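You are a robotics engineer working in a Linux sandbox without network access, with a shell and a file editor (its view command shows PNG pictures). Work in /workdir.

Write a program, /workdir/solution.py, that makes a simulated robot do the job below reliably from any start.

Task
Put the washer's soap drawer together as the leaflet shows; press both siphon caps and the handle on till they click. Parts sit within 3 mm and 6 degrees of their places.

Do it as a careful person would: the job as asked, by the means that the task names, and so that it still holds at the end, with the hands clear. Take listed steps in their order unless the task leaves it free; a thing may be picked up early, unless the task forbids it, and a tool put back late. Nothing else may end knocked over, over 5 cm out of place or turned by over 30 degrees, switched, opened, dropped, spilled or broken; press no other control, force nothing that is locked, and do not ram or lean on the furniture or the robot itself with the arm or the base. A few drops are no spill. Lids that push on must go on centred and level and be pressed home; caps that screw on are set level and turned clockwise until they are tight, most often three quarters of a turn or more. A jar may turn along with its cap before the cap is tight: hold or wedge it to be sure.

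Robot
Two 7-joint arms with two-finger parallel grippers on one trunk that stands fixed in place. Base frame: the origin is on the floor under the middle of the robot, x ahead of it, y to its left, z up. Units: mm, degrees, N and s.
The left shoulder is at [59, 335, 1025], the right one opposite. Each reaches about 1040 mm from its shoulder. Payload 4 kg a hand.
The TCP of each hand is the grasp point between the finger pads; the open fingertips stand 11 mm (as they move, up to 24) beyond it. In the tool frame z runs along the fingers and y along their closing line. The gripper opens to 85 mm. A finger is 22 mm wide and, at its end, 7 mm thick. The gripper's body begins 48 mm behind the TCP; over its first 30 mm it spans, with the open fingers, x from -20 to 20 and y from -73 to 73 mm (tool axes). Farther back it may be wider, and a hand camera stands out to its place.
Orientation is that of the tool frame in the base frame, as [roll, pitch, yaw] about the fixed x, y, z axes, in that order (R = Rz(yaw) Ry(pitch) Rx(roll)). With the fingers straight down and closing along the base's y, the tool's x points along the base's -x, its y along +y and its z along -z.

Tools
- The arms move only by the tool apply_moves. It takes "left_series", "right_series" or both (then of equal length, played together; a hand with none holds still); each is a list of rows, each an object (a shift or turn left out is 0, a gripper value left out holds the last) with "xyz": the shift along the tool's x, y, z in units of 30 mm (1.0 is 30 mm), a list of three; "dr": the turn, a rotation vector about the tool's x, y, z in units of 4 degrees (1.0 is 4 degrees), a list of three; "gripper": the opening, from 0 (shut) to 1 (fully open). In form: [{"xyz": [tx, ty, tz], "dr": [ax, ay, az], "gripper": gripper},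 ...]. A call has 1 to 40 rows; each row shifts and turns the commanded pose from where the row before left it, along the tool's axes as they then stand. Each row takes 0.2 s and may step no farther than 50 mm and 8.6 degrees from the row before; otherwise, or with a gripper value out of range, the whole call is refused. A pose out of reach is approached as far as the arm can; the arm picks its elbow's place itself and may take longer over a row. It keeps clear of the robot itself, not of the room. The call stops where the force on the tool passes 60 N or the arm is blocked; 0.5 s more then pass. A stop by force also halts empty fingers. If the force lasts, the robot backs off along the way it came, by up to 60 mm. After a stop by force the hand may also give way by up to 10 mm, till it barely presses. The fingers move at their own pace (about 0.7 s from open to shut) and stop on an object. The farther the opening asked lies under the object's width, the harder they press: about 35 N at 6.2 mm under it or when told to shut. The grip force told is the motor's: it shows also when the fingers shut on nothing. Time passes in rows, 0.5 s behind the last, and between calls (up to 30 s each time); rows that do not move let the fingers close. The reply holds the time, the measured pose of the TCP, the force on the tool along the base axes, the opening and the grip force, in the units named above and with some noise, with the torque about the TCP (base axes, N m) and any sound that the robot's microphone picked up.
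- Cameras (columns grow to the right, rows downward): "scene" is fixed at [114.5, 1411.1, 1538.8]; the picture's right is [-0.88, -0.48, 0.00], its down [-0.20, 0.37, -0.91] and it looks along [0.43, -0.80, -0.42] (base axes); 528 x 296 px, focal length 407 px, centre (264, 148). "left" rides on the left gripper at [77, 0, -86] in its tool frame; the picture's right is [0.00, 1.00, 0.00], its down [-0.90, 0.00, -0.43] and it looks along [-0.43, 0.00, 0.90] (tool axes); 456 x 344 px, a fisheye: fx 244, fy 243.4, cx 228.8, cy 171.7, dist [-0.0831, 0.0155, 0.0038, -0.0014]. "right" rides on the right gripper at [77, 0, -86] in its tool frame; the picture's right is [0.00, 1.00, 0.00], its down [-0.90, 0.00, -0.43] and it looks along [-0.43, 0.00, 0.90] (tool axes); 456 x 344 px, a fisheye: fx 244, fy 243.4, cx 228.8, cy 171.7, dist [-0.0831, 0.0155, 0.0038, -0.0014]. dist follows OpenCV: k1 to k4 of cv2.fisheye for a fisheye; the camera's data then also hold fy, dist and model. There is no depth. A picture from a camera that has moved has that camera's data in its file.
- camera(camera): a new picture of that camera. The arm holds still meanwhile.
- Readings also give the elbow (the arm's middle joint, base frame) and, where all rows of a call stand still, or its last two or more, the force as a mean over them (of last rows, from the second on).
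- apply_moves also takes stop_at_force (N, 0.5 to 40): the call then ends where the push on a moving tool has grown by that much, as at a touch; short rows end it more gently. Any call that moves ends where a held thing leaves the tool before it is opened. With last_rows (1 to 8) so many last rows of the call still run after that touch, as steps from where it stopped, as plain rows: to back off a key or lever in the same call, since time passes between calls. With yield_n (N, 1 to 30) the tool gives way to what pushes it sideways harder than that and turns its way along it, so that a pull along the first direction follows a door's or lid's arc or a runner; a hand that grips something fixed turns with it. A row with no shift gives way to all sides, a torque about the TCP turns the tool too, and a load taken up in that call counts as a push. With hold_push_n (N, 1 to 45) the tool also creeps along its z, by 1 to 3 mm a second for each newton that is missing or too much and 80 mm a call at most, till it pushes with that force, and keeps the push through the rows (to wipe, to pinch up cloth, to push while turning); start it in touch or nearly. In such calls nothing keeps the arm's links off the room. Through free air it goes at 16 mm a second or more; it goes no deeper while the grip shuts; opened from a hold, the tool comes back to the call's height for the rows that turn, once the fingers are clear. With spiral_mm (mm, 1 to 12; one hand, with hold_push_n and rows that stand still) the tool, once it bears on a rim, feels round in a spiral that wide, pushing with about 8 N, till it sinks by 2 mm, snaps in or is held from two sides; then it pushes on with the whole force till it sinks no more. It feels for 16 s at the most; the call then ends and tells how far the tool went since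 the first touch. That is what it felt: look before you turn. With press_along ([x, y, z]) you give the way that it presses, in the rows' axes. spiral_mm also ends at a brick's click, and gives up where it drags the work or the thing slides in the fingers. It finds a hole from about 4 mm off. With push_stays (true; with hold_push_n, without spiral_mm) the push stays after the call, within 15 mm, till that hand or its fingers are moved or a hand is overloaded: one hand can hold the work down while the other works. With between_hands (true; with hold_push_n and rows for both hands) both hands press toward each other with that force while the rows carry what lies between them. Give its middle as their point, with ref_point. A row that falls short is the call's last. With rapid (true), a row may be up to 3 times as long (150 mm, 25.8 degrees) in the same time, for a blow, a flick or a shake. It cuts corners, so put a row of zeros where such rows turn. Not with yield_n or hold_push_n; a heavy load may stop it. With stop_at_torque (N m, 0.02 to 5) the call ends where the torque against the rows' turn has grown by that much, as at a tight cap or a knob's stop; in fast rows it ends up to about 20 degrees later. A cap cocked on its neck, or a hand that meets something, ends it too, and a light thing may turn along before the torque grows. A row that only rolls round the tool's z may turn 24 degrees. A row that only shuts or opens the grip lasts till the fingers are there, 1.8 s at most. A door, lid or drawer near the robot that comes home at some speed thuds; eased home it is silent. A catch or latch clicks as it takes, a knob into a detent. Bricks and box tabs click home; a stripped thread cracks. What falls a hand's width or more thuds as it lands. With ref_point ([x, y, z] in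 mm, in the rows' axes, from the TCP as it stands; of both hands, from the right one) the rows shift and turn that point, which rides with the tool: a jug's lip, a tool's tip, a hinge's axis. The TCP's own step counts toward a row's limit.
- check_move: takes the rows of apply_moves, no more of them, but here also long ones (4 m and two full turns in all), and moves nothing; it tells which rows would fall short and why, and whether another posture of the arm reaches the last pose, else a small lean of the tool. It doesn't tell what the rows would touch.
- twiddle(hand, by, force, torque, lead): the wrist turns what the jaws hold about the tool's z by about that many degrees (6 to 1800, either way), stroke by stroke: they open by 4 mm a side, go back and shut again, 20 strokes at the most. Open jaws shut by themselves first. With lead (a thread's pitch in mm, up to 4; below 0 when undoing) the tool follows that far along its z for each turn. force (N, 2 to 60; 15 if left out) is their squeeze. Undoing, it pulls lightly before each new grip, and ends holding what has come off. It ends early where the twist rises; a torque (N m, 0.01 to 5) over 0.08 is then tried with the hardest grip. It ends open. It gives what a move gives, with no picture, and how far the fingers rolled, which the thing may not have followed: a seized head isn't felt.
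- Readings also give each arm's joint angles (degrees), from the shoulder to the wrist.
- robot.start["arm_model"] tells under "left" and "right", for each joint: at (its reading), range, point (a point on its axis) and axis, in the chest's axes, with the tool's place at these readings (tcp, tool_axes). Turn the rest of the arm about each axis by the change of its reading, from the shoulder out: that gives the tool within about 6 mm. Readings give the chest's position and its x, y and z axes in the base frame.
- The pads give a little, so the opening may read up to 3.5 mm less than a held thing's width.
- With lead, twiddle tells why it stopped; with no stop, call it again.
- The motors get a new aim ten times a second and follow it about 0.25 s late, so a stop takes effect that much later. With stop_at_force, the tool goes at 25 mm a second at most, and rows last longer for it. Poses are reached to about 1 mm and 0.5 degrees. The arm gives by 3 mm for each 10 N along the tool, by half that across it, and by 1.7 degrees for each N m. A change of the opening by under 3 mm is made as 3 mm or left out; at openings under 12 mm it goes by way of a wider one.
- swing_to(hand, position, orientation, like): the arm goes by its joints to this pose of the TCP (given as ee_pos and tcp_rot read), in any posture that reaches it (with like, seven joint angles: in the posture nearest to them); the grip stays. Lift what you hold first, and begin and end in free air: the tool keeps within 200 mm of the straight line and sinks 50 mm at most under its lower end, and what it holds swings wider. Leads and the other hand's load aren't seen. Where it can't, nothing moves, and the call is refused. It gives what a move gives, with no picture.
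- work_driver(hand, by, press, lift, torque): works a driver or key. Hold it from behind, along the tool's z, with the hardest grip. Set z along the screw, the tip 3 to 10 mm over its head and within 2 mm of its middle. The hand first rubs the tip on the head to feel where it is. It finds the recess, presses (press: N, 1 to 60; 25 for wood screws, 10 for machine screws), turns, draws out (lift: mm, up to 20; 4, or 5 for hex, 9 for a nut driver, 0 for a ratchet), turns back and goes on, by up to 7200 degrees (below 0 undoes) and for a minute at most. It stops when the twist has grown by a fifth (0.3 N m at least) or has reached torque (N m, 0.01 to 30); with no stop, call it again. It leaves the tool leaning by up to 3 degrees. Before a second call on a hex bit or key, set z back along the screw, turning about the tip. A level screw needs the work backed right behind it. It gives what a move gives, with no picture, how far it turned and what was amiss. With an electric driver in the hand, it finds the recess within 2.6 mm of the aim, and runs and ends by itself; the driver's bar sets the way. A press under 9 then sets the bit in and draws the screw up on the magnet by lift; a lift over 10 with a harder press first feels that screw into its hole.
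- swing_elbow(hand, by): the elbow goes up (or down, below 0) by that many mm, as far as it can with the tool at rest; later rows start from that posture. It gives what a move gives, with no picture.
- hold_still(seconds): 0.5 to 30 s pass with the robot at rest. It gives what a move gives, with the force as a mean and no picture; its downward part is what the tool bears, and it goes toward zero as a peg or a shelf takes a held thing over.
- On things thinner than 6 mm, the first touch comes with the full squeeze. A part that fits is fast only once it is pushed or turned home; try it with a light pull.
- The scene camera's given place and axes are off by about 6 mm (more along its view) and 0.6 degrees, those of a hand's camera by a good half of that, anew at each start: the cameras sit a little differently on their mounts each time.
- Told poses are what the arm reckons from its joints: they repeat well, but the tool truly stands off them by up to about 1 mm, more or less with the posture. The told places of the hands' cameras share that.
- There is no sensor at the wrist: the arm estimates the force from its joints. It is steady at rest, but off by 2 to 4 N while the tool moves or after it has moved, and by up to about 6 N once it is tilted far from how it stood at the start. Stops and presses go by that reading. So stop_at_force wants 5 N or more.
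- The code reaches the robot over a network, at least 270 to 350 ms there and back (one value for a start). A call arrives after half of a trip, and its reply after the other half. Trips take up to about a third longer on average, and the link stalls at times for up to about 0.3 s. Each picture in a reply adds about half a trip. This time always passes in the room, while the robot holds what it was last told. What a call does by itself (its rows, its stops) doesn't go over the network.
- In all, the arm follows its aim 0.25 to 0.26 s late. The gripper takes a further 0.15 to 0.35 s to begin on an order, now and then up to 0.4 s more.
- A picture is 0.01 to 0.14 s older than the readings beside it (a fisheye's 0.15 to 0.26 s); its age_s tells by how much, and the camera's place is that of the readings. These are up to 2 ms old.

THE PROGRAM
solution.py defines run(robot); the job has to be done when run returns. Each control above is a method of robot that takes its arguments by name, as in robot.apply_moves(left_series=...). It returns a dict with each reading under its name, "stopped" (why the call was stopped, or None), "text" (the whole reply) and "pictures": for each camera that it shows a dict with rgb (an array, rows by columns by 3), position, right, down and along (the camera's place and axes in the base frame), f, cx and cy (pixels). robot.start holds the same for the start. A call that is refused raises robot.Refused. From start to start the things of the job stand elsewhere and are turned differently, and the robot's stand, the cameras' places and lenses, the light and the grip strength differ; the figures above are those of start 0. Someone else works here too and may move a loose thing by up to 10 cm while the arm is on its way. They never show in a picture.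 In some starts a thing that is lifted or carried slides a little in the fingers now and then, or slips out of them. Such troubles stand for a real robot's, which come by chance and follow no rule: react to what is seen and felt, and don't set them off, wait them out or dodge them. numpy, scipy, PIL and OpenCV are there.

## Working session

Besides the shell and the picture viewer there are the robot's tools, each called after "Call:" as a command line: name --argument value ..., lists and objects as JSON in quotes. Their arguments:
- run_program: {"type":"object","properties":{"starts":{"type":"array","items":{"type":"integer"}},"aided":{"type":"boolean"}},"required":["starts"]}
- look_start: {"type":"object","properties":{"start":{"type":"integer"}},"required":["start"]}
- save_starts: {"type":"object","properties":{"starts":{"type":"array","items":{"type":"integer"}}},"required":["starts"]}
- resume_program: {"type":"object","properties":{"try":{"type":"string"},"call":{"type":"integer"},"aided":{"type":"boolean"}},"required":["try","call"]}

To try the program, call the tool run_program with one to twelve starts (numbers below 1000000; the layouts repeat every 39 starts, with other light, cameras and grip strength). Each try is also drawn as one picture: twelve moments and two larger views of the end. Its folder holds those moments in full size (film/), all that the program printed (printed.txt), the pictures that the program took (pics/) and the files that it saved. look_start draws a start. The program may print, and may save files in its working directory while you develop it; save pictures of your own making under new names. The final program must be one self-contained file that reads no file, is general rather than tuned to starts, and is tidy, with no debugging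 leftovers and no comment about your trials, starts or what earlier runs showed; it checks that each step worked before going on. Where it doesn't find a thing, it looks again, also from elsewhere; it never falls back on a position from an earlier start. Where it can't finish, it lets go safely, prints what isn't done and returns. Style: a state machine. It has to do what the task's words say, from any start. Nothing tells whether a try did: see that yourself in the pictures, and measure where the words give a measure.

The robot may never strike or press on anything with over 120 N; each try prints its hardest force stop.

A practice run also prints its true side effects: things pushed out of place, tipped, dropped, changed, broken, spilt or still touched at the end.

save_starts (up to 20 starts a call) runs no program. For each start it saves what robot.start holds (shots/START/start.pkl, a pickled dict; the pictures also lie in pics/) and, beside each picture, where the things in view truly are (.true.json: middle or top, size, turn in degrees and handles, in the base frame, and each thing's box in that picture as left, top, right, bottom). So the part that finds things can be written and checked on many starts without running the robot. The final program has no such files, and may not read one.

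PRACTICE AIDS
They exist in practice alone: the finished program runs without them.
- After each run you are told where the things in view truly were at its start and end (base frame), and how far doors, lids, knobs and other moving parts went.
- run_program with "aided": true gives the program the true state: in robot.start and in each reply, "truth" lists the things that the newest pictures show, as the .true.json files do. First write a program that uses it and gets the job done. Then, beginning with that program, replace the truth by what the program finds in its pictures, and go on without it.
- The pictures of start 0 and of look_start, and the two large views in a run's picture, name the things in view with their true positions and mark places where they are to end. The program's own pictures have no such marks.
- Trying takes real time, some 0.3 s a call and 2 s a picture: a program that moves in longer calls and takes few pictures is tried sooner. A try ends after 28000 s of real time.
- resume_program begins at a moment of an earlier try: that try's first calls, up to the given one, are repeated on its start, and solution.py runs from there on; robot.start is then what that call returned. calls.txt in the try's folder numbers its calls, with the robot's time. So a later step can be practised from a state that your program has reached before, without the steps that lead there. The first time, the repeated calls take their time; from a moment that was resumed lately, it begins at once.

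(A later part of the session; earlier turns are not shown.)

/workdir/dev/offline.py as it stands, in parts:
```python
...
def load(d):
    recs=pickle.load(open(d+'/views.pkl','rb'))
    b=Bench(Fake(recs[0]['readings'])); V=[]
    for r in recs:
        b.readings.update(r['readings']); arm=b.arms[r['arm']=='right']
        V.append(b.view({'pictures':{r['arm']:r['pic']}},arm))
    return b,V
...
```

```bash
cd /workdir; cat src/40_arm.py src/50_parts.py
```

```text
# ------------------------------------------------------------------ the arms

UPPER_ARM, FOREARM, WRIST = 421.0, 314.0, 309.0
FOREARM_SHAPE = Shape(rods=[(0, 0, -45, FOREARM, 48)], spacing=15)


def blend(start, end, step=30.0, turn_step=7.5):
    """Poses in even steps along the straight way from one pose to another."""
    way = offset(start, end)
    count = max(1, int(np.ceil(max(np.linalg.norm(way[:3]) / step, np.linalg.norm(way[3:]) / turn_step) - 1e-6)))
    return list(start @ nudge(np.arange(1, count + 1)[:, None] / count * way))


class Arm:
    """One arm: its reach, its moves, its camera and the part it holds."""

    def __init__(self, robot, name, readings):
        self.robot, self.name, self.readings = robot, name, readings
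        self.side = 1 if name == "left" else -1
        self.shoulder = np.array([59.0, 335.0 * self.side, 1025.0])
        self.mount, self.white = np.zeros(6), np.full(3, 210, np.float32)
        self.aim, self.load, self.hold, self.heard = self.tool, None, None, ""

    def reading(self, key):
        return np.asarray(self.readings[f"{self.name}_{key}"], float)

    @property
    def tool(self):
        return pose(self.reading("ee_pos"), Rotation.from_euler("xyz", self.reading("tcp_rot"), degrees=True).as_matrix())

    @property
    def opening(self):
        return float(np.clip(self.reading("opening"), 0, FULL_OPENING))

    @property
    def hand(self):
        return Body(hand_shape(round(self.opening)), self.tool)

    @property
    def limbs(self):
        wrist = carry(self.tool, -WRIST * Z)
        return [self.hand, Body(FOREARM_SHAPE, frame_of(wrist, self.reading("elbow") - wrist, (1, 2, 3)))]

    def posture(self, tools):
        """For tool poses: the wrist's distance from the shoulder, its bend, its hinge and its twist."""
        forward = tools[..., :3, 2]
        span = tools[..., :3, 3] - WRIST * forward - self.shoulder
        reach = np.linalg.norm(span, axis=-1, keepdims=True)
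        along = np.minimum((UPPER_ARM ** 2 - FOREARM ** 2 + reach ** 2) / (2 * reach), UPPER_ARM)
        outward = unit(np.cross(Z, span)) * self.side
        up = unit(np.cross(span, outward)) * self.side
        elbow = unit(span) * along + (0.988 * up + 0.155 * outward) * np.sqrt(UPPER_ARM ** 2 - along ** 2)
        forearm = unit(span - elbow)
        hinge = unit(np.cross(forward, forearm))
        bend = np.degrees(np.arccos(np.clip((forearm * forward).sum(-1), -1, 1)))
        twist = np.degrees(np.arctan2((hinge * tools[..., :3, 0]).sum(-1), (hinge * tools[..., :3, 1]).sum(-1)))
        return reach[..., 0], bend, hinge, twist

    def slack(self, tools):
        """Roughly how many degrees the tightest joint has to spare at these tool poses."""
        reach, bend, _, twist = self.posture(np.asarray(tools))
        return np.min([(724 - reach) / 2, (reach - 280) / 2, bend - 20, 111 - bend, 158 - np.abs(twist)], axis=0)

    def sweep(self, corners):
        """Poses along straight lines through the corners; the wrist untwists the way it can."""
        poses, all_twists = [], self.posture(np.array(corners))[3]
        all_twists[0] += 360 * np.round((self.side * self.reading("joint angles")[6] - all_twists[0]) / 360)
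        for start, end, twists in zip(corners, corners[1:], zip(all_twists, all_twists[1:])):
            stride = 30.0 if self.load else 42.0
            count = 1 + int(max(apart(start, end)[0] / stride, angle(start[:3, 2], end[:3, 2]) / 4,
                                abs(twists[1] - twists[0]) / 7))
            for share in np.arange(1, count + 1) / count:
                between = start + (end - start) * share
                hinge = self.posture(frame_of(between[:3, 3], between[:3, 2], (1, 2, 3)))[2]
                poses.append(frame_of(between[:3, 3], between[:3, 2], hinge)
                             @ turn(Z, twists[0] + (twists[1] - twists[0]) * share))
        return poses

    def call(self, rows, **options):
        reply = self.robot.apply_moves(**{f"{self.name}_series": rows}, **options)
        self.readings.update(reply)
        self.heard += reply["text"].lower()
        if self.load:
            self.load.pose = self.tool @ inverse(self.hold)
        return reply["stopped"]

    def rows(self, poses, step, turn_step):
        steps = [self.aim]
        for target in poses:
            steps += blend(steps[-1], target, step, turn_step)
        ways = [offset(before, after) for before, after in zip(steps, steps[1:])]
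        return [{"xyz": (way[:3] / 30).tolist(), "dr": (way[3:] / 4).tolist()} for way in ways]

    def follow(self, poses, step=45.0, turn_step=8.4, opening=None, **options):
        """Runs through the poses; returns why it was stopped, or None."""
        rows = self.rows(poses, step, turn_step) + [{}, {}]
        if opening is not None:
            rows[0]["gripper"] = min(opening / FULL_OPENING, 1.0)
        stopped = None
        while rows and not stopped:
            stopped, rows = self.call(rows[:40], **options), rows[40:]
        self.aim = self.tool if stopped else poses[-1]
        if self.load and stopped and not self.holding():
            raise Trouble(f"the {self.load.name} left the fingers")
        return stopped

    def move(self, poses, step=45.0, opening=None):
        """A move through free air, which has to arrive."""
        stopped = self.follow(poses, step, opening=opening)
        distance, degrees = apart(self.tool, poses[-1])
        if stopped or distance > 5 or degrees > 2.5:
            self.aim = self.tool
            raise Trouble(f"the {self.name} hand did not get to its place ({stopped or 'out of reach'})")

    def trim(self, target, within=0.35):
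        """Takes out what the tool stands off a pose in free air."""
        for _ in range(3):
            self.aim = self.tool
            distance, degrees = apart(self.aim, target)
            if distance > within or degrees > within / 1.5:
                self.move([target])
        self.aim = target

    def set_fingers(self, opening):
        self.call([{"gripper": min(opening / FULL_OPENING, 1.0)}, {}, {}])

    def holding(self):
        return self.opening > 0.8 and self.reading("grasp_force") > 8
# ------------------------------------------------------------------ the parts

Grip = namedtuple("Grip", "hold width cost")
LEANS = (0, -10, 10, -20, 20, -30, 30)
STEEP_LEANS = (0, -15, 15, -30, 30, -38, 38, -45, 45, -52, 52)
HALF_TURN = turn(Z, 180)


def pinches(point, closing, approach, width, depth, leans=(0,), cost=0.0):
    """Grips on a point of a part, leant about the closing line, with the camera on either side.
    The lowest corner of the fingertips goes 'depth' beyond the point."""
    for lean, side in itertools.product(leans, (1, -1)):
        forward = carry(turn(closing, lean), approach)
        beyond = (depth - 11 * abs(np.sin(np.radians(lean)))) / np.cos(np.radians(lean))
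        tcp = np.asarray(point, float) - (fingertip(width) - beyond) * forward
        yield Grip(frame_of(tcp, forward, side * closing), width, cost + 0.15 * abs(lean))


def corner_first(half, side, top, lean):
    """The way into a gap that is a millimetre wider than the part: one corner dips in and is
    laid against its wall, and the other then swings down past the opposite wall."""
    leant = turn(Y, side * lean, about=side * half * X)
    touch = side * (1.0 - 4.5 * np.tan(np.radians(lean)))
    return [shift(-side * 2.5, 0, top + 7) @ leant, shift(-side * 2.5, 0, top - 4.5) @ leant,
            shift(touch, 0, top - 4.5) @ leant, shift(side, 0, top - 4.5), shift(0, 0, top - 8)]


class Part(Body):
    """A part of the kit: how it can lie, how it is held, and how it goes to its place."""

    rests = (turn(X, 90), turn(X, -90))
    twins = (np.eye(4),)
    push = -Z
    clicks = False

    def __init__(self, name, shape, colour, goal, home=None):
        super().__init__(shape, None, colour)
        self.name, self.goal, self.home = name, goal, home
        self.fitted = self.clicked = False

    @property
    def down(self):
        """The way down, in the part's own axes."""
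        return -self.pose[2, :3]

    def grips(self):
        """Grips with which it can go to its place."""
        return []

    def shifting_grips(self):
        """Grips with which it can be put down elsewhere."""
        return self.grips()

    def set_downs(self):
        """Ways to put it down from which it is easier to take, each with what it costs."""
        return [(np.eye(4), 0.0)]

    def entry_path(self):
        """The poses, counted from its goal, through which it is led in."""
        raise NotImplementedError

    def miss(self, shell):
        """How far it is from its place, in mm and in degrees."""
        goal = shell.pose @ self.goal @ pose(self.shape.middle)
        return min(apart(goal, self.pose @ twin @ pose(self.shape.middle))[::-1] for twin in self.twins)[::-1]


class Cap(Part):
    """A siphon cap; its z runs from the open end to the closed one."""

    rests = (turn(X, 90), np.eye(4))
    twins = tuple(turn(Z, yaw) for yaw in range(0, 360, 30))
    clicks = True

    def grips(self):
        if self.down[2] > -0.95:
            return []
        return [grip for yaw in range(0, 180, 30)
                for grip in pinches((0, 0, 26), heading(yaw), -Z, 2 * CAP_RADIUS, 6, LEANS[:5])]

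    def shifting_grips(self):
        if abs(self.down[2]) > 0.8:
            down = Z * np.sign(self.down[2])
            return [grip for yaw in range(0, 180, 30) for grip in
                    pinches(self.shape.middle - 4 * down, heading(yaw), down, 2 * CAP_RADIUS, 10, STEEP_LEANS)]
        grips, level = [], unit(self.down * (1, 1, 0))
        for roll, height in itertools.product((0, -12, 12, -24, 24), (21, 27, 14, 32, 8)):
            down = carry(turn(Z, roll), level)
            grips += pinches((0, 0, height), np.cross(Z, down), down, 2 * CAP_RADIUS, 8.5 - abs(roll) / 4,
                             STEEP_LEANS, 0.4 * abs(roll) + 0.4 * abs(height - 21))
        return grips + list(pinches(self.shape.middle, Z, level, CAP_LENGTH, 8, LEANS, 12))

    def set_downs(self):
        return [(np.eye(4), 0.0), (frame_of((0, 0, 0), Y, unit(np.cross(Y, X))) @ self.rolled_level(), 60.0)]

    def rolled_level(self):
        """The turn about its axis that brings the side on which it lies to +y."""
        return turn(Z, 90 - np.degrees(np.arctan2(self.down[1], self.down[0])))

    def entry_path(self):
        return [shift(z=POST_TOP - FLOOR + 7), shift(z=POST_TOP - FLOOR - 8)]

    def miss(self, shell):
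        goal = shell.pose @ self.goal
        return np.linalg.norm(carry(goal, self.shape.middle) - self.middle), angle(goal[:3, 2], self.pose[:3, 2])

    def bore(self, view, others):
        """How plainly the picture shows the open end at z = 0 (above 0) or at the other end (below 0)."""
        for height, sign in ((0, 1), (CAP_LENGTH, -1)):
            middle, rim = (carry(self.pose, circle(1, 0.4) * radius + height * Z) for radius in (2.0, 8.7))
            facing = unit(view.eye - middle.mean(0)) @ self.pose[:3, 2] * -sign
            if facing > 0.4 and view.sees(np.vstack([middle, rim]), others).mean() > 0.85:
                inner, outer = (np.median(sample(view.rgb, view.project(ring)[None]).mean(2)) for ring in (middle, rim))
                return sign * np.clip((0.78 - inner / outer) / 0.15, -1, 1)
        return 0.0


class Divider(Part):
    """A plate that is held by its tab and slides down between ribs."""

    def __init__(self, name, shape, colour, goal, home):
        super().__init__(name, shape, colour, goal, home)
        self.twins = (np.eye(4), HALF_TURN) if shape is PLATE else (np.eye(4),)

    def grips(self):
        if self.down[2] > -0.9:
            return []
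        tab = self.shape.boxes[1]
        return list(pinches(tab.mean(1), Y, -Z, 4, 11, LEANS))

    def entry_path(self):
        if self.shape is PLATE:
            return corner_first(self.shape.high[0], np.sign(self.goal[0, 3]), RIM - FLOOR, 8.0)
        return corner_first(self.shape.high[0], -1, RIM - FLOOR, 2.4)


class Cover(Part):
    rests = (np.eye(4),)

    def grips(self):
        knob = self.shape.boxes[1].mean(1)
        return list(pinches(knob, Y, -Z, 10, 5.5, LEANS[:5])) + list(pinches(knob, X, -Z, 24, 5.5, LEANS[:5], 8))

    def entry_path(self):
        return [shift(z=14), shift(z=4)]


class Panel(Part):
    def grips(self):
        if self.down[2] > -0.9:
            return []
        return list(pinches((0, 0, 71), Y, -Z, 8, 9, LEANS[:5]))

    def entry_path(self):
        """One end is laid against the rail's face, and that end's hook goes over the rail first."""
        leant = turn(Y, 4.0, about=45.5 * X)
        return [shift(2, 2.5, 62) @ leant, shift(2, 2.5, 51.2) @ leant, shift(2, -0.7, 51.2) @ leant,
                shift(2, -0.7, 46.5) @ leant, shift(-1.3, -0.7, 46.5) @ leant, shift(-1, -0.7, 46.5), shift(z=42)]


class Handle(Part):
    """Its z runs from the tips of the pegs to the back of the bar."""

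    rests = (turn(X, 90), np.eye(4), turn(X, 180))
    twins = (np.eye(4), HALF_TURN)
    push = -Y
    clicks = True

    def grips(self):
        if abs(self.down[1]) < 0.85:
            return []
        return list(pinches((0, 0, 29), Z, Y * np.sign(self.down[1]), 12, 1.0))

    def shifting_grips(self):
        spots = (0, -14, 14)
        if abs(self.down[2]) > 0.75:
            down = Z * np.sign(self.down[2])
            return [grip for x in spots for grip in pinches((x, 0, 29), Y, down, 16, 4, LEANS, 0.2 * abs(x))]
        down = Y * np.sign(self.down[1])
        return ([grip for x in spots for grip in pinches((x, 0, 29), Z, down, 12, 5, LEANS, 0.2 * abs(x))]
                + [grip for x in (-35, 35) for grip in pinches((x, 0, 10.5), X, down, 14, 5, LEANS[:3], 10)])

    def set_downs(self):
        """Flat on its side; one that stands on its pegs is leant over until it will lie down."""
        if abs(self.down[2]) > 0.75:
            base = np.eye(4) if self.down[2] < 0 else turn(X, 180)
            return [(turn(X, lean) @ base, 0.0) for lean in ((-35, 35) if self.down[2] < 0 else (-50, 50))]
        return [(turn(X, -90) @ twin, 0.0) for twin in self.twins]

    def entry_path(self):
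        return [shift(z=PEG_LENGTH + 5), shift(z=PEG_LENGTH - 2.5)]


def kit():
    """The parts in the order of the leaflet, with their goals in the shell's frame and their racks."""
    racks = [shift(x, y) for x, y in PLATE_RACKS]
    panel = shift(0, 132.5, 0)
    return ([Cap("siphon cap", CAP, "blue", shift(x, y, FLOOR)) for x, y in POSTS[::-1]] + [
        Divider("long divider", LONG_DIVIDER, "grey", shift(z=FLOOR) @ turn(Z, 90), shift(-100, -20) @ turn(Z, 90)),
        Divider("short divider", PLATE, "green", shift(-ROW, NEAR_SLOTS[0], FLOOR), racks[1]),
        Divider("short divider", PLATE, "green", shift(-ROW, NEAR_SLOTS[1], FLOOR), racks[0]),
        Divider("sieve", PLATE, "black", shift(ROW, FAR_SLOTS[1], FLOOR), racks[2]),
        Divider("gel flap", PLATE, "orange", shift(ROW, FAR_SLOTS[0], FLOOR), racks[3]),
        Cover("softener cover", COVER, "blue", shift(-35, 73, RIM - 7) @ turn(Z, -90)),
        Panel("front panel", PANEL, "grey", panel, shift(50, 304)),
        Handle("handle", HANDLE, "grey", panel @ shift(0, 4 - PEG_LENGTH, HOLE_HEIGHT) @ turn(X, -90))])
```

```bash
cd /workdir; cat src/60_bench.py; cat dev/offline.py dev/x_collect.py dev/t_find.py dev/build.py
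```

```text
# ------------------------------------------------------------------ the work place

GAZE = unit(EYE[:3, 2] - 0.1 * EYE[:3, 1])
STANCES = np.array([turn(heading(azimuth), tilt) @ turn(Z, yaw) @ turn(Y, 180)
                    for tilt in (0, 12, 24, 36, 46) for azimuth in range(0, 360, 30 if tilt else 360)
                    for yaw in range(0, 360, 15)])


class Bench:
    """What is known of the work place, and how the hands get about in it."""

    def __init__(self, robot):
        self.robot, self.readings = robot, dict(robot.start)
        self.arms = [Arm(robot, name, self.readings) for name in ("left", "right")]
        self.board, self.table, self.racks = Body(BOARD, None), Body(TABLE, None), Body(RACKS, None, "black")
        self.shell, self.leaflet = Body(SHELL, None, "grey"), Body(LEAFLET, None, "any")
        self.parts = kit()

    def lay_out(self, board):
        self.board.pose = self.table.pose = self.racks.pose = board

    def on_board(self, x, y, z=0.0):
        return carry(self.board.pose, (x, y, z))

    def things(self, *but):
        """Everything whose place is known, but for these."""
        bodies = [self.board, self.table, self.racks, self.shell, self.leaflet] + self.parts
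        return [body for body in bodies if body.pose is not None and body not in but]

    def other(self, arm):
        return self.arms[arm is self.arms[0]]

    def view(self, reply, arm):
        return View(reply["pictures"][arm.name], arm, arm.tool, [arm.hand] + self.other(arm).limbs)

    def look(self, arm):
        self.readings.update(self.robot.camera(camera=arm.name))
        return self.view(self.readings, arm)

    def room(self, arm, tool, bodies, enough=14.0):
        """How far the hand, with what it holds, would be from these bodies at a pose."""
        points = arm.hand.shape.hull
        if arm.load:
            points = np.vstack([points, carry(inverse(arm.hold), arm.load.shape.hull)])
        return clearance(carry(tool, points), bodies, enough)

    def route(self, arm, goal, bodies):
        """A clear way from where the tool is to a pose in free air, or None."""
        start = arm.aim
        needed = min(self.room(arm, start, bodies), self.room(arm, goal, bodies)) - 1.5
        least_slack = min(arm.slack([start, goal]).min(), 0) - 5
        for rise, back in itertools.product((0, 30, 65, 110, 170), (0, 0.8)):
            level = max(start[2, 3], goal[2, 3]) + rise
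            tops = [shift(x=-back * rise, z=level - end[2, 3]) @ end for end in (start, goal)]
            for corners in ([start, goal], [start] + tops + [goal])[rise > 0:]:
                poses = arm.sweep(corners)
                if arm.slack(poses).min() > least_slack and all(
                        self.room(arm, tool, bodies) > needed for tool in poses[::2] + poses[1::2]):
                    return poses
        return None

    def travel(self, arm, goal):
        """Takes the tool to a pose in free air; the other hand makes way if it has to."""
        other, things = self.other(arm), self.things(arm.load)
        poses = self.route(arm, goal, things)
        if poses and not other.load and any(self.room(arm, tool, other.limbs, 70) < 70 for tool in poses[::-1]):
            self.park(other)
        elif other.load:
            poses = self.route(arm, goal, things + other.limbs)
        if not poses:
            raise Trouble(f"there is no clear way for the {arm.name} hand")
        arm.move(poses)

    def park(self, arm):
        goal = shift(380, 560 * arm.side, self.board.pose[2, 3] + 290) @ turn(Z, 150 * arm.side) @ turn(Y, 180)
        if apart(arm.aim, goal)[0] > 20:
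            poses = self.route(arm, goal, self.things(arm.load) + self.other(arm).limbs)
            if not poses:
                raise Trouble(f"the {arm.name} hand cannot get out of the way")
            arm.move(poses)

    def vantage(self, arms, points, wishes, distance):
        """The arm and the tool pose that show the points best from about one of the wished-for sides."""
        toward = -STANCES[:, :3, :3] @ GAZE
        tools = STANCES.copy()
        tools[:, :3, 3] = points.mean(0) + toward * distance - STANCES[:, :3, :3] @ EYE[:3, 3]
        off_wish = np.degrees(np.arccos(np.clip((toward @ unit(np.array(wishes)).T).max(1), -1, 1)))
        choices = []
        for arm in arms:
            slack, twist = arm.slack(tools), arm.posture(tools)[3]
            costs = (off_wish + 15 * (1 + tools[:, 2, 2]) + np.maximum(15 - slack, 0) * 0.5
                     + 0.03 * np.abs(twist - arm.posture(arm.aim)[3])
                     + 0.01 * np.linalg.norm(tools[:, :3, 3] - arm.aim[:3, 3], axis=1))
            choices += [(cost, arm, tool) for cost, tool in zip(costs[slack > 2], tools[slack > 2])]
        best = (np.inf, None, None)
        for cost, arm, tool in sorted(choices, key=lambda choice: choice[0])[:400]:
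            if cost > best[0]:
                break
            busy = self.other(arm).limbs if self.other(arm).load else []
            blinds = self.things() + busy + [Body(arm.hand.shape, tool)]
            cost += 90 * (1 - in_sight(carry(tool, EYE[:3, 3]), points, blinds).mean())
            if cost < best[0] and self.room(arm, tool, self.things(), 20) >= 20 and self.room(arm, tool, busy, 35) >= 35:
                best = cost, arm, tool
        if best[1] is None:
            raise Trouble("there is no place to look from")
        return best[1:]

    def look_at(self, points, wishes, distance, arms=None):
        arm, tool = self.vantage(arms or [arm for arm in self.arms if not arm.load], points, wishes, distance)
        self.travel(arm, tool)
        return self.look(arm)

    def patch(self, x, y, z, half_x, half_y, count=5):
        """Points spread over a level patch above the board."""
        steps = np.linspace(-1, 1, count)
        return carry(self.board.pose, [(x + i * half_x, y + j * half_y, z) for i in steps for j in steps])

    # ---- finding things

    def find_kit(self, views):
        """Sets the cameras' places and colours, and the places of the board, the shell and the leaflet."""
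        pads = Body(OPEN_PADS, np.eye(4))
        pad_views = [view_of_pads([view for view in views if view.arm is arm]) for arm in self.arms]
        for view in pad_views:
            find_mount(view, pads)
        fit_edges([silhouette(view, "wood") for view in views], {self.board: np.array([15, 15, 15, 0.01, 0.01, 3])},
                  [], [self.shell], reaches=(24, 18, 12, 8, 6, 4))
        self.shell.pose = self.board.pose @ SHELL_STANDS
        fit_edges(views + pad_views, {self.shell: np.array([3, 3, 3, 0.01, 0.01, 1])}, [pads],
                  reaches=(6, 5, 4, 3, 2, 2, 1.5, 1.5), mounts=True)
        if support(views, self.shell, [])[0] < 0.62:
            raise Trouble("the drawer's shell is not plain to see")
        self.lay_out(self.shell.pose @ inverse(SHELL_STANDS))
        floor = self.patch(*SHELL_STANDS[:2, 3], FLOOR + 0.5, 55, 100, 12)
        for arm in self.arms:
            tones = np.vstack([sample(view.rgb, view.project(floor)[None])[0][view.sees(floor, [self.shell])]
                               for view in views if view.arm is arm])
            tint = tones[np.argsort(tones.sum(1))[:len(tones) // 3]].mean(0)
            arm.white = tint / tint.mean() * np.median(tones)
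        places = [self.board.pose @ shift(x, y) @ LEAFLET_STANDS for x in (0, 7) for y in range(-140, 100, 4)]
        self.leaflet.pose = max(places, key=lambda place: support(views, Body(LEAFLET, place), [self.shell])[0])

    def evidence(self, part, views):
        known = self.things(part, self.board, self.table)
        return [view.evidence(part.colour, self.table, known) for view in views]

    def watching(self, views, maps, point):
        """The views, and their maps, that have a point in sight and near enough."""
        pairs = [(view, seen) for view, seen in zip(views, maps) if np.linalg.norm(view.eye - point) < 450
                 and view.sees(point[None], [self.shell])[0]]
        return [view for view, _ in pairs], [seen for _, seen in pairs]

    def resting(self, shape, axes, x, y):
        """The pose of a shape that is turned so and has its middle over a point of the board."""
        frame = pose(axes=axes[:3, :3]) @ pose(-shape.middle)
        ground = 0.0 if abs(x) < BOARD.high[0] and abs(y) < BOARD.high[1] else TABLE.high[2]
        return self.board.pose @ shift(x, y, ground - carry(frame, shape.hull)[:, 2].min()) @ frame

    def guesses(self, part, views, maps):
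        """Poses of a part that cover the biggest patches of its colour."""
        xs, ys = np.arange(TABLE.low[0], 300, 4.0), np.arange(TABLE.low[1], TABLE.high[1], 4.0)
        plan = sum(overhead(view, np.maximum(seen, 0), self.board.pose @ shift(z=10), xs, ys)
                   for view, seen in zip(views, maps))
        size = np.linalg.norm(part.shape.high - part.shape.low)
        plan = cv2.GaussianBlur(plan, (0, 0), size / 28)
        for _ in range(4):
            row, column = np.unravel_index(plan.argmax(), plan.shape)
            near = self.watching(views, maps, self.on_board(xs[row], ys[column], 12))
            if plan.max() > 0.08 and near[0]:
                for rest in part.rests:
                    poses = np.array([self.resting(part.shape, turn(Z, yaw) @ rest, xs[row], ys[column])
                                      for yaw in range(0, 360, 15)])
                    merits = coverage(*near, part.shape, poses)
                    for start in (merits.argmax(), (merits.argmax() + 12) % 24):
                        yield climb(lambda tries: coverage(*near, part.shape, tries), poses[start],
                                    (size / 12,) * 3 + (10, 10, 10), part.shape.middle)
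            cv2.circle(plan, (int(column), int(row)), int(size / 8), 0, -1)

    def refine(self, part, views, maps, start):
        """Fits a part from a rough pose, and tells how well the pictures bear that out (1 at best)."""
        part.pose = start
        views, maps = self.watching(views, maps, part.middle)
        if not views:
            return 0.0
        others = self.things(part)
        fit_edges(views, {part: np.array([3, 3, 3, 5, 5, 5])}, [], others, reaches=(5, 4, 3, 2, 1.5, 1.5))
        share, count = support(views, part, others)
        cover = coverage(views, maps, part.shape, part.pose[None])[0]
        return share * min(count / 40, 1) * np.clip(cover / 0.4, 0, 1)

    def spot(self, part, views):
        """Looks for a part in the pictures, first where it was; its pose is None if it is not there."""
        maps, found = self.evidence(part, views), [(0.0, None)]
        if part.pose is not None:
            found.append((self.refine(part, views, maps, part.pose), part.pose))
        if found[-1][0] < 0.7:
            for start, merit in sorted(self.guesses(part, views, maps), key=lambda guess: -guess[1])[:4]:
                if merit > 0.15:
                    found.append((self.refine(part, views, maps, start), part.pose))
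        self.merits = [round(m, 2) for m, _ in found[1:]]
        merit, place = max(found, key=lambda result: result[0])
        part.pose = place if merit > 0.45 else None
        return part.pose is not None
import build,pickle,glob,json,time,sys,os
exec(build.source())
def truth(s):
    T={}
    for c in ['scene','left','right']:
        for t in json.load(open(f'/workdir/shots/{s}/pics/000_{c}.true.json'))['things']: T[(t['name'],tuple(t['centre']))]=t
    return list(T.values())
class Fake:
    def __init__(s,start): s.start=start
def load(d):
    recs=pickle.load(open(d+'/views.pkl','rb'))
    b=Bench(Fake(recs[0]['readings'])); V=[]
    for r in recs:
        b.readings.update(r['readings']); arm=b.arms[r['arm']=='right']
        V.append(b.view({'pictures':{r['arm']:r['pic']}},arm))
    return b,V
def draw(views,bodies,out,cols=3,s=1.4,imgs=None,others=()):
    ims=[]
    for i,v in enumerate(views):
        a=cv2.resize((v.rgb if imgs is None else imgs[i]).astype(np.uint8),None,fx=s,fy=s,interpolation=cv2.INTER_CUBIC)
        for b in bodies:
            p,_=v.edges(b,list(bodies)+list(others))
            for u in v.project(carry(b.pose,p)): cv2.circle(a,tuple(int(x*16) for x in (u+.5)*s-.5),8,(255,0,255),-1,shift=4)
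        ims.append(a)
    while len(ims)%cols: ims.append(ims[0]*0)
    cv2.imwrite(out,np.vstack([np.hstack(ims[i:i+cols]) for i in range(0,len(ims),cols)])[:,:,::-1])
DIRS={int(d.split('start')[1]):d for d in sorted(glob.glob('/workdir/runs/00[67]_*')) if len(pickle.load(open(d+'/views.pkl','rb')))>5}
np.set_printoptions(suppress=True,linewidth=200)
import pickle, time
def run(robot):
    b=Bench(robot); out=[]
    _view=b.view
    def view(reply,arm):
        v=_view(reply,arm)
        out.append(dict(pic=reply['pictures'][arm.name],arm=arm.name,readings={k:x for k,x in reply.items() if k not in('pictures','arm_model')}))
        r,bend,_,tw=arm.posture(arm.tool); q=arm.reading('joint angles')
        print(arm.name,'err',(arm.tool[:3,3]-arm.aim[:3,3]).round(1),'bend',bend.round(),q[5],'twist',tw.round(),q[6]*arm.side,'reach',r.round(),q,reply['time_s'],round(time.process_time(),1))
        return v
    b.view=view
    V=[b.view(robot.start,a) for a in b.arms]
    b.lay_out(find_board(V)); b.shell.pose=b.board.pose@SHELL_STANDS
    b.leaflet.pose=b.board.pose@shift(y=-40)@LEAFLET_STANDS
    try:
      for arm in b.arms[::-1]:
        s=arm.side
        b.look_at(b.patch(10,s*270,0,120,80),[heading(-90*s,85)],310,[arm])
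        b.look_at(b.patch(10,s*290,0,120,70),[heading(90*s,62)],290,[arm])
        b.look_at(b.patch(0,s*20,58,110,110),[Z],240,[arm])
        b.look_at(b.patch(55,-20,58,70,120),[heading(90*s,52)],230,[arm])
        b.look_at(b.patch(55,-20,58,70,120),[heading(180,55)],210,[arm])
    finally:
        pickle.dump(out,open('views.pkl','wb'))
from offline import *
sel=[int(a) for a in sys.argv[1:]]
for s,d in sorted(DIRS.items()):
    if sel and s not in sel: continue
    b,V=load(d); TT=truth(s); t0=time.time()
    b.lay_out(find_board(V[:2])); b.shell.pose=b.board.pose@SHELL_STANDS
    b.find_kit(V); V=V[2:]; t1=time.time()
    lf=[t for t in TT if 'leaflet' in t['name']]
    print('start',s,'leaflet',(b.leaflet.middle-lf[0]['centre']).round() if lf else None,round(t1-t0,1))
    for p in b.parts:
        if p.home is not None: p.pose=b.board.pose@p.home
    for p in sorted(b.parts,key=lambda p:(p.home is None,-len(p.shape.hull))):
        t0=time.time(); ok=b.spot(p,V)
        c=[t for t in TT if p.name in t['name']]
        if ok:
            e=min([p.middle-t['centre'] for t in c],key=np.linalg.norm) if c else np.zeros(3)
        if p.home is None or not ok or len(b.merits)>1 or np.abs(e).max()>4.9: print('   ',p.name,e.round(1) if ok else 'NOT FOUND',p.down.round(2) if ok else '',b.merits,round(time.time()-t0,1))
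    if sel: draw(V,[p for p in b.parts if p.pose is not None]+[b.leaflet,b.racks],f'../tmp/f{s}.png',4,1,others=[b.shell])
import glob,sys
def source(): return ''.join(open(f).read() for f in sorted(glob.glob('/workdir/src/*.py')))
if __name__=='__main__':
    s=source().rstrip()+'\n'
    open('/workdir/dev/sol.py','w').write(s)
    for f in sys.argv[1:]: s+='\n\n'+open(f).read()
    open('/workdir/solution.py','w').write(s)
```

View /workdir/start0/pics/000_scene.png

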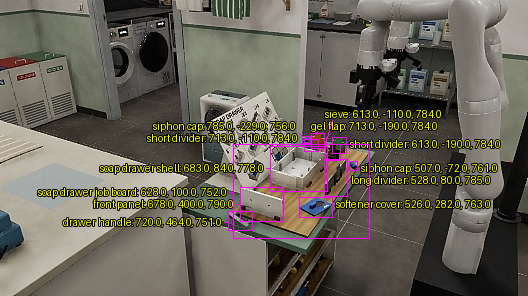

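```bash
cd /workdir; ls runs runs/003* runs/005* runs/005*/pics tmp; python3 - <<'E'
import json
T={}
for c in ['scene','left','right']:
    for t in json.load(open(f'/workdir/shots/0/pics/000_{c}.true.json'))['things']: T[(t['name'],tuple(t['centre']))]=t
for t in T.values(): print(t)
E
```

```text
runs:
003_start4
004_start4
005_start4
006_start0
007_start1
007_start10
007_start12
007_start13
007_start17
007_start2
007_start22
007_start25
007_start28
007_start3
007_start6
007_start7

runs/003_start4:
L0.pkl
L0.png
L0_-140.pkl
L0_-140.png
L0_-47.pkl
L0_-47.png
L0_140.pkl
L0_140.png
L0_47.pkl
L0_47.png
L1_-140.pkl
L1_-140.png
L1_-47.pkl
L1_-47.png
L1_140.pkl
L1_140.png
L1_47.pkl
L1_47.png
L2_-140.pkl
L2_-140.png
L2_-47.pkl
L2_-47.png
L2_140.pkl
L2_140.png
L2_47.pkl
L2_47.png
calls.txt
film
film.png
pics
printed.txt
solution.py

runs/005_start4:
calls.txt
film
film.png
g_back.pkl
g_back.png
g_back_r.pkl
g_front22.pkl
g_front22.png
g_front22_r.pkl
g_front4.pkl
g_front4.png
g_front45.pkl
g_front45.png
g_front45_r.pkl
g_front4_r.pkl
g_front85.pkl
g_front85.png
g_front85_r.pkl
g_side.pkl
g_side.png
g_side2.pkl
g_side2.png
g_side2_r.pkl
g_side_r.pkl
own22.pkl
own22.png
own4.pkl
own4.png
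own45.pkl
own45.png
own85.pkl
own85.png
pics
printed.txt
solution.py

runs/005_start4/pics:
000_left.json
000_left.png
000_right.json
000_right.png
000_scene.json
000_scene.png
042_left.json
042_left.png
043_right.json
043_right.png
047_left.json
047_left.png
048_right.json
048_right.png
051_left.json
051_left.png
052_right.json
052_right.png
056_left.json
056_left.png
057_right.json
057_right.png
061_left.json
061_left.png
065_left.json
065_left.png
069_left.json
069_left.png

tmp:
a.png
b.png
c.png
l0.png
l1.png
l2.png
x.png
{'name': 'long divider', 'centre': [528.0, 80.0, 785.0], 'size': [231.0, 16.0, 70.0], 'yaw': -90.0, 'tilt': 0, 'foot_top_z': [750.0, 820.0], 'box': [306, 161, 403, 182]}
{'name': 'short divider', 'centre': [713.0, -110.0, 784.0], 'size': [4.0, 63.0, 68.0], 'yaw': -90.0, 'tilt': 0, 'foot_top_z': [750.0, 818.0], 'box': [260, 228, 268, 262]}
{'name': 'gel flap', 'centre': [713.0, -190.0, 784.0], 'size': [4.0, 63.0, 68.0], 'yaw': -90.0, 'tilt': 0, 'foot_top_z': [750.0, 818.0], 'box': [226, 229, 229, 263]}
{'name': 'sieve', 'centre': [613.0, -110.0, 784.0], 'size': [4.0, 63.0, 68.0], 'yaw': -90.0, 'tilt': 0, 'foot_top_z': [750.0, 818.0], 'box': [264, 189, 273, 228]}
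{'name': 'short divider', 'centre': [613.0, -190.0, 784.0], 'size': [4.0, 63.0, 68.0], 'yaw': -90.0, 'tilt': 0, 'foot_top_z': [750.0, 818.0], 'box': [226, 190, 229, 229]}
{'name': 'softener cover', 'centre': [526.0, 282.0, 763.0], 'size': [94.0, 70.0, 26.0], 'yaw': -107.0, 'tilt': 0, 'foot_top_z': [750.0, 776.0], 'box': [399, 148, 429, 185]}
{'name': 'front panel', 'centre': [678.0, 400.0, 790.0], 'size': [160.0, 80.0, 16.0], 'yaw': 180.0, 'tilt': 90, 'foot_top_z': [750.0, 830.0], 'box': [411, 188, 447, 252]}
{'name': 'siphon cap', 'centre': [507.0, -72.0, 761.0], 'size': [22.0, 22.0, 38.0], 'yaw': 44.0, 'tilt': 90, 'foot_top_z': [748.0, 774.0], 'box': [279, 146, 301, 168]}
{'name': 'siphon cap', 'centre': [785.0, -229.0, 756.0], 'size': [22.0, 22.0, 38.0], 'yaw': -40.0, 'tilt': 108, 'foot_top_z': [735.0, 776.0], 'box': [204, 253, 220, 266]}
{'name': 'drawer handle', 'centre': [720.0, 464.0, 751.0], 'size': [100.0, 16.0, 35.0], 'yaw': 160.0, 'tilt': 100, 'foot_top_z': [740.0, 762.0]}
{'name': 'soap drawer job board', 'centre': [628.0, 100.0, 752.0], 'size': [680.0, 280.0, 24.0], 'yaw': -90.0, 'tilt': 0, 'foot_top_z': [740.0, 764.0], 'box': [200, 143, 446, 254]}
{'name': 'soap drawer shell', 'centre': [683.0, 84.0, 778.0], 'size': [248.0, 140.0, 56.0], 'yaw': -90.0, 'tilt': 0, 'foot_top_z': [750.0, 806.0], 'box': [287, 196, 395, 265]}
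```

```bash
cd /workdir; cat dev/sheet.py; python3 - <<'E'
import cv2,numpy as np
fs=['runs/003_start4/L0.png','runs/003_start4/L1.png','runs/003_start4/L2.png','runs/005_start4/g_back.png','runs/005_start4/g_side.png','runs/005_start4/g_front22.png']
ims=[cv2.imread(f) for f in fs]
print([i.shape for i in ims])
ims=[cv2.resize(i,(608,459)) for i in ims]
cv2.imwrite('tmp/a.png',np.vstack([np.hstack(ims[:3]),np.hstack(ims[3:])]))
E
```

```text
import sys
from vis import *
def sheet(d,names,out,cols=2,s=2,crop=None):
    ims=[]
    for n in names:
        a=load(f'{d}/{n}.pkl')['rgb']
        if crop: a=a[crop[1]:crop[3],crop[0]:crop[2]]
        a=up(a,s).copy(); cv2.putText(a,n,(5,20),0,0.7,(255,255,0),2); ims.append(a)
    while len(ims)%cols: ims.append(ims[0]*0)
    save(out,np.vstack([np.hstack(ims[i:i+cols]) for i in range(0,len(ims),cols)]))
if __name__=='__main__':
    sheet(sys.argv[1],sys.argv[3:],sys.argv[2])[ WARN:0@0.014] global loadsave.cpp:275 findDecoder imread_('runs/003_start4/L1.png'): can't open/read file: check file path/integrity
[ WARN:0@0.015] global loadsave.cpp:275 findDecoder imread_('runs/003_start4/L2.png'): can't open/read file: check file path/integrity
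Traceback (most recent call last):
  File "<stdin>", line 4, in <module>
AttributeError: 'NoneType' object has no attribute 'shape'
```

View /workdir/tmp/a.png

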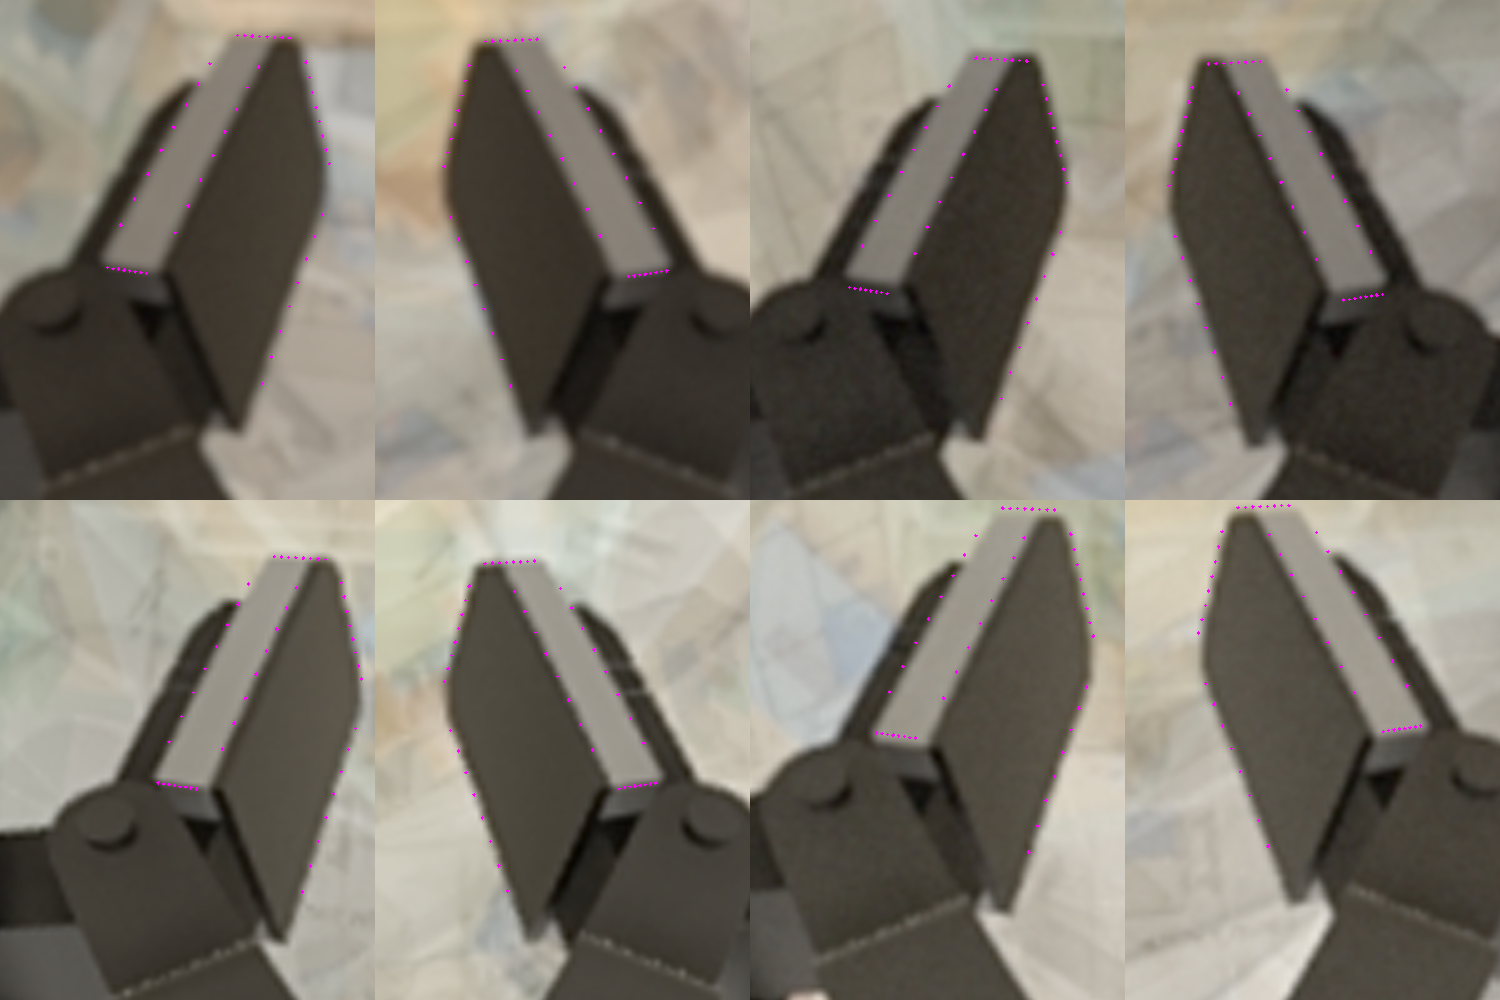

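```bash
cd /workdir; python3 - <<'E'
import cv2,numpy as np
fs=['runs/003_start4/L0.png','runs/003_start4/L1_-47.png','runs/003_start4/L2_140.png','runs/005_start4/g_back.png','runs/005_start4/g_side.png','runs/005_start4/g_front22.png']
ims=[cv2.imread(f) for f in fs]
print([i.shape for i in ims])
ims=[cv2.resize(i,(608,459)) for i in ims]
cv2.imwrite('tmp/a.png',np.vstack([np.hstack(ims[:3]),np.hstack(ims[3:])]))
E
cd dev; python3 t_find.py 1
```

```text
[(344, 456, 3), (344, 456, 3), (344, 456, 3), (344, 456, 3), (344, 456, 3), (344, 456, 3)]
start 1 leaflet None 6.6
    sieve NOT FOUND  [np.float64(0.02)] 4.2
    softener cover [-1.3  1.2  2.1] [ 0.02 -0.03 -1.  ] [np.float64(0.4), np.float64(0.9), np.float64(0.69), np.float64(0.69)] 3.0
    handle [15.5  2.7 -9.5] [-0.06 -0.4  -0.92] [np.float64(0.55), np.float64(0.56), np.float64(0.49), np.float64(0.51)] 5.5
    siphon cap [-1.8 -0.3  0.4] [-0.21 -0.98 -0.  ] [np.float64(0.72), np.float64(0.77), np.float64(0.72), np.float64(0.7)] 4.0
    siphon cap [-0.6 -0.3 -0.6] [-0. -1.  0.] [np.float64(0.89), np.float64(0.88), np.float64(0.88), np.float64(0.89)] 5.7
```

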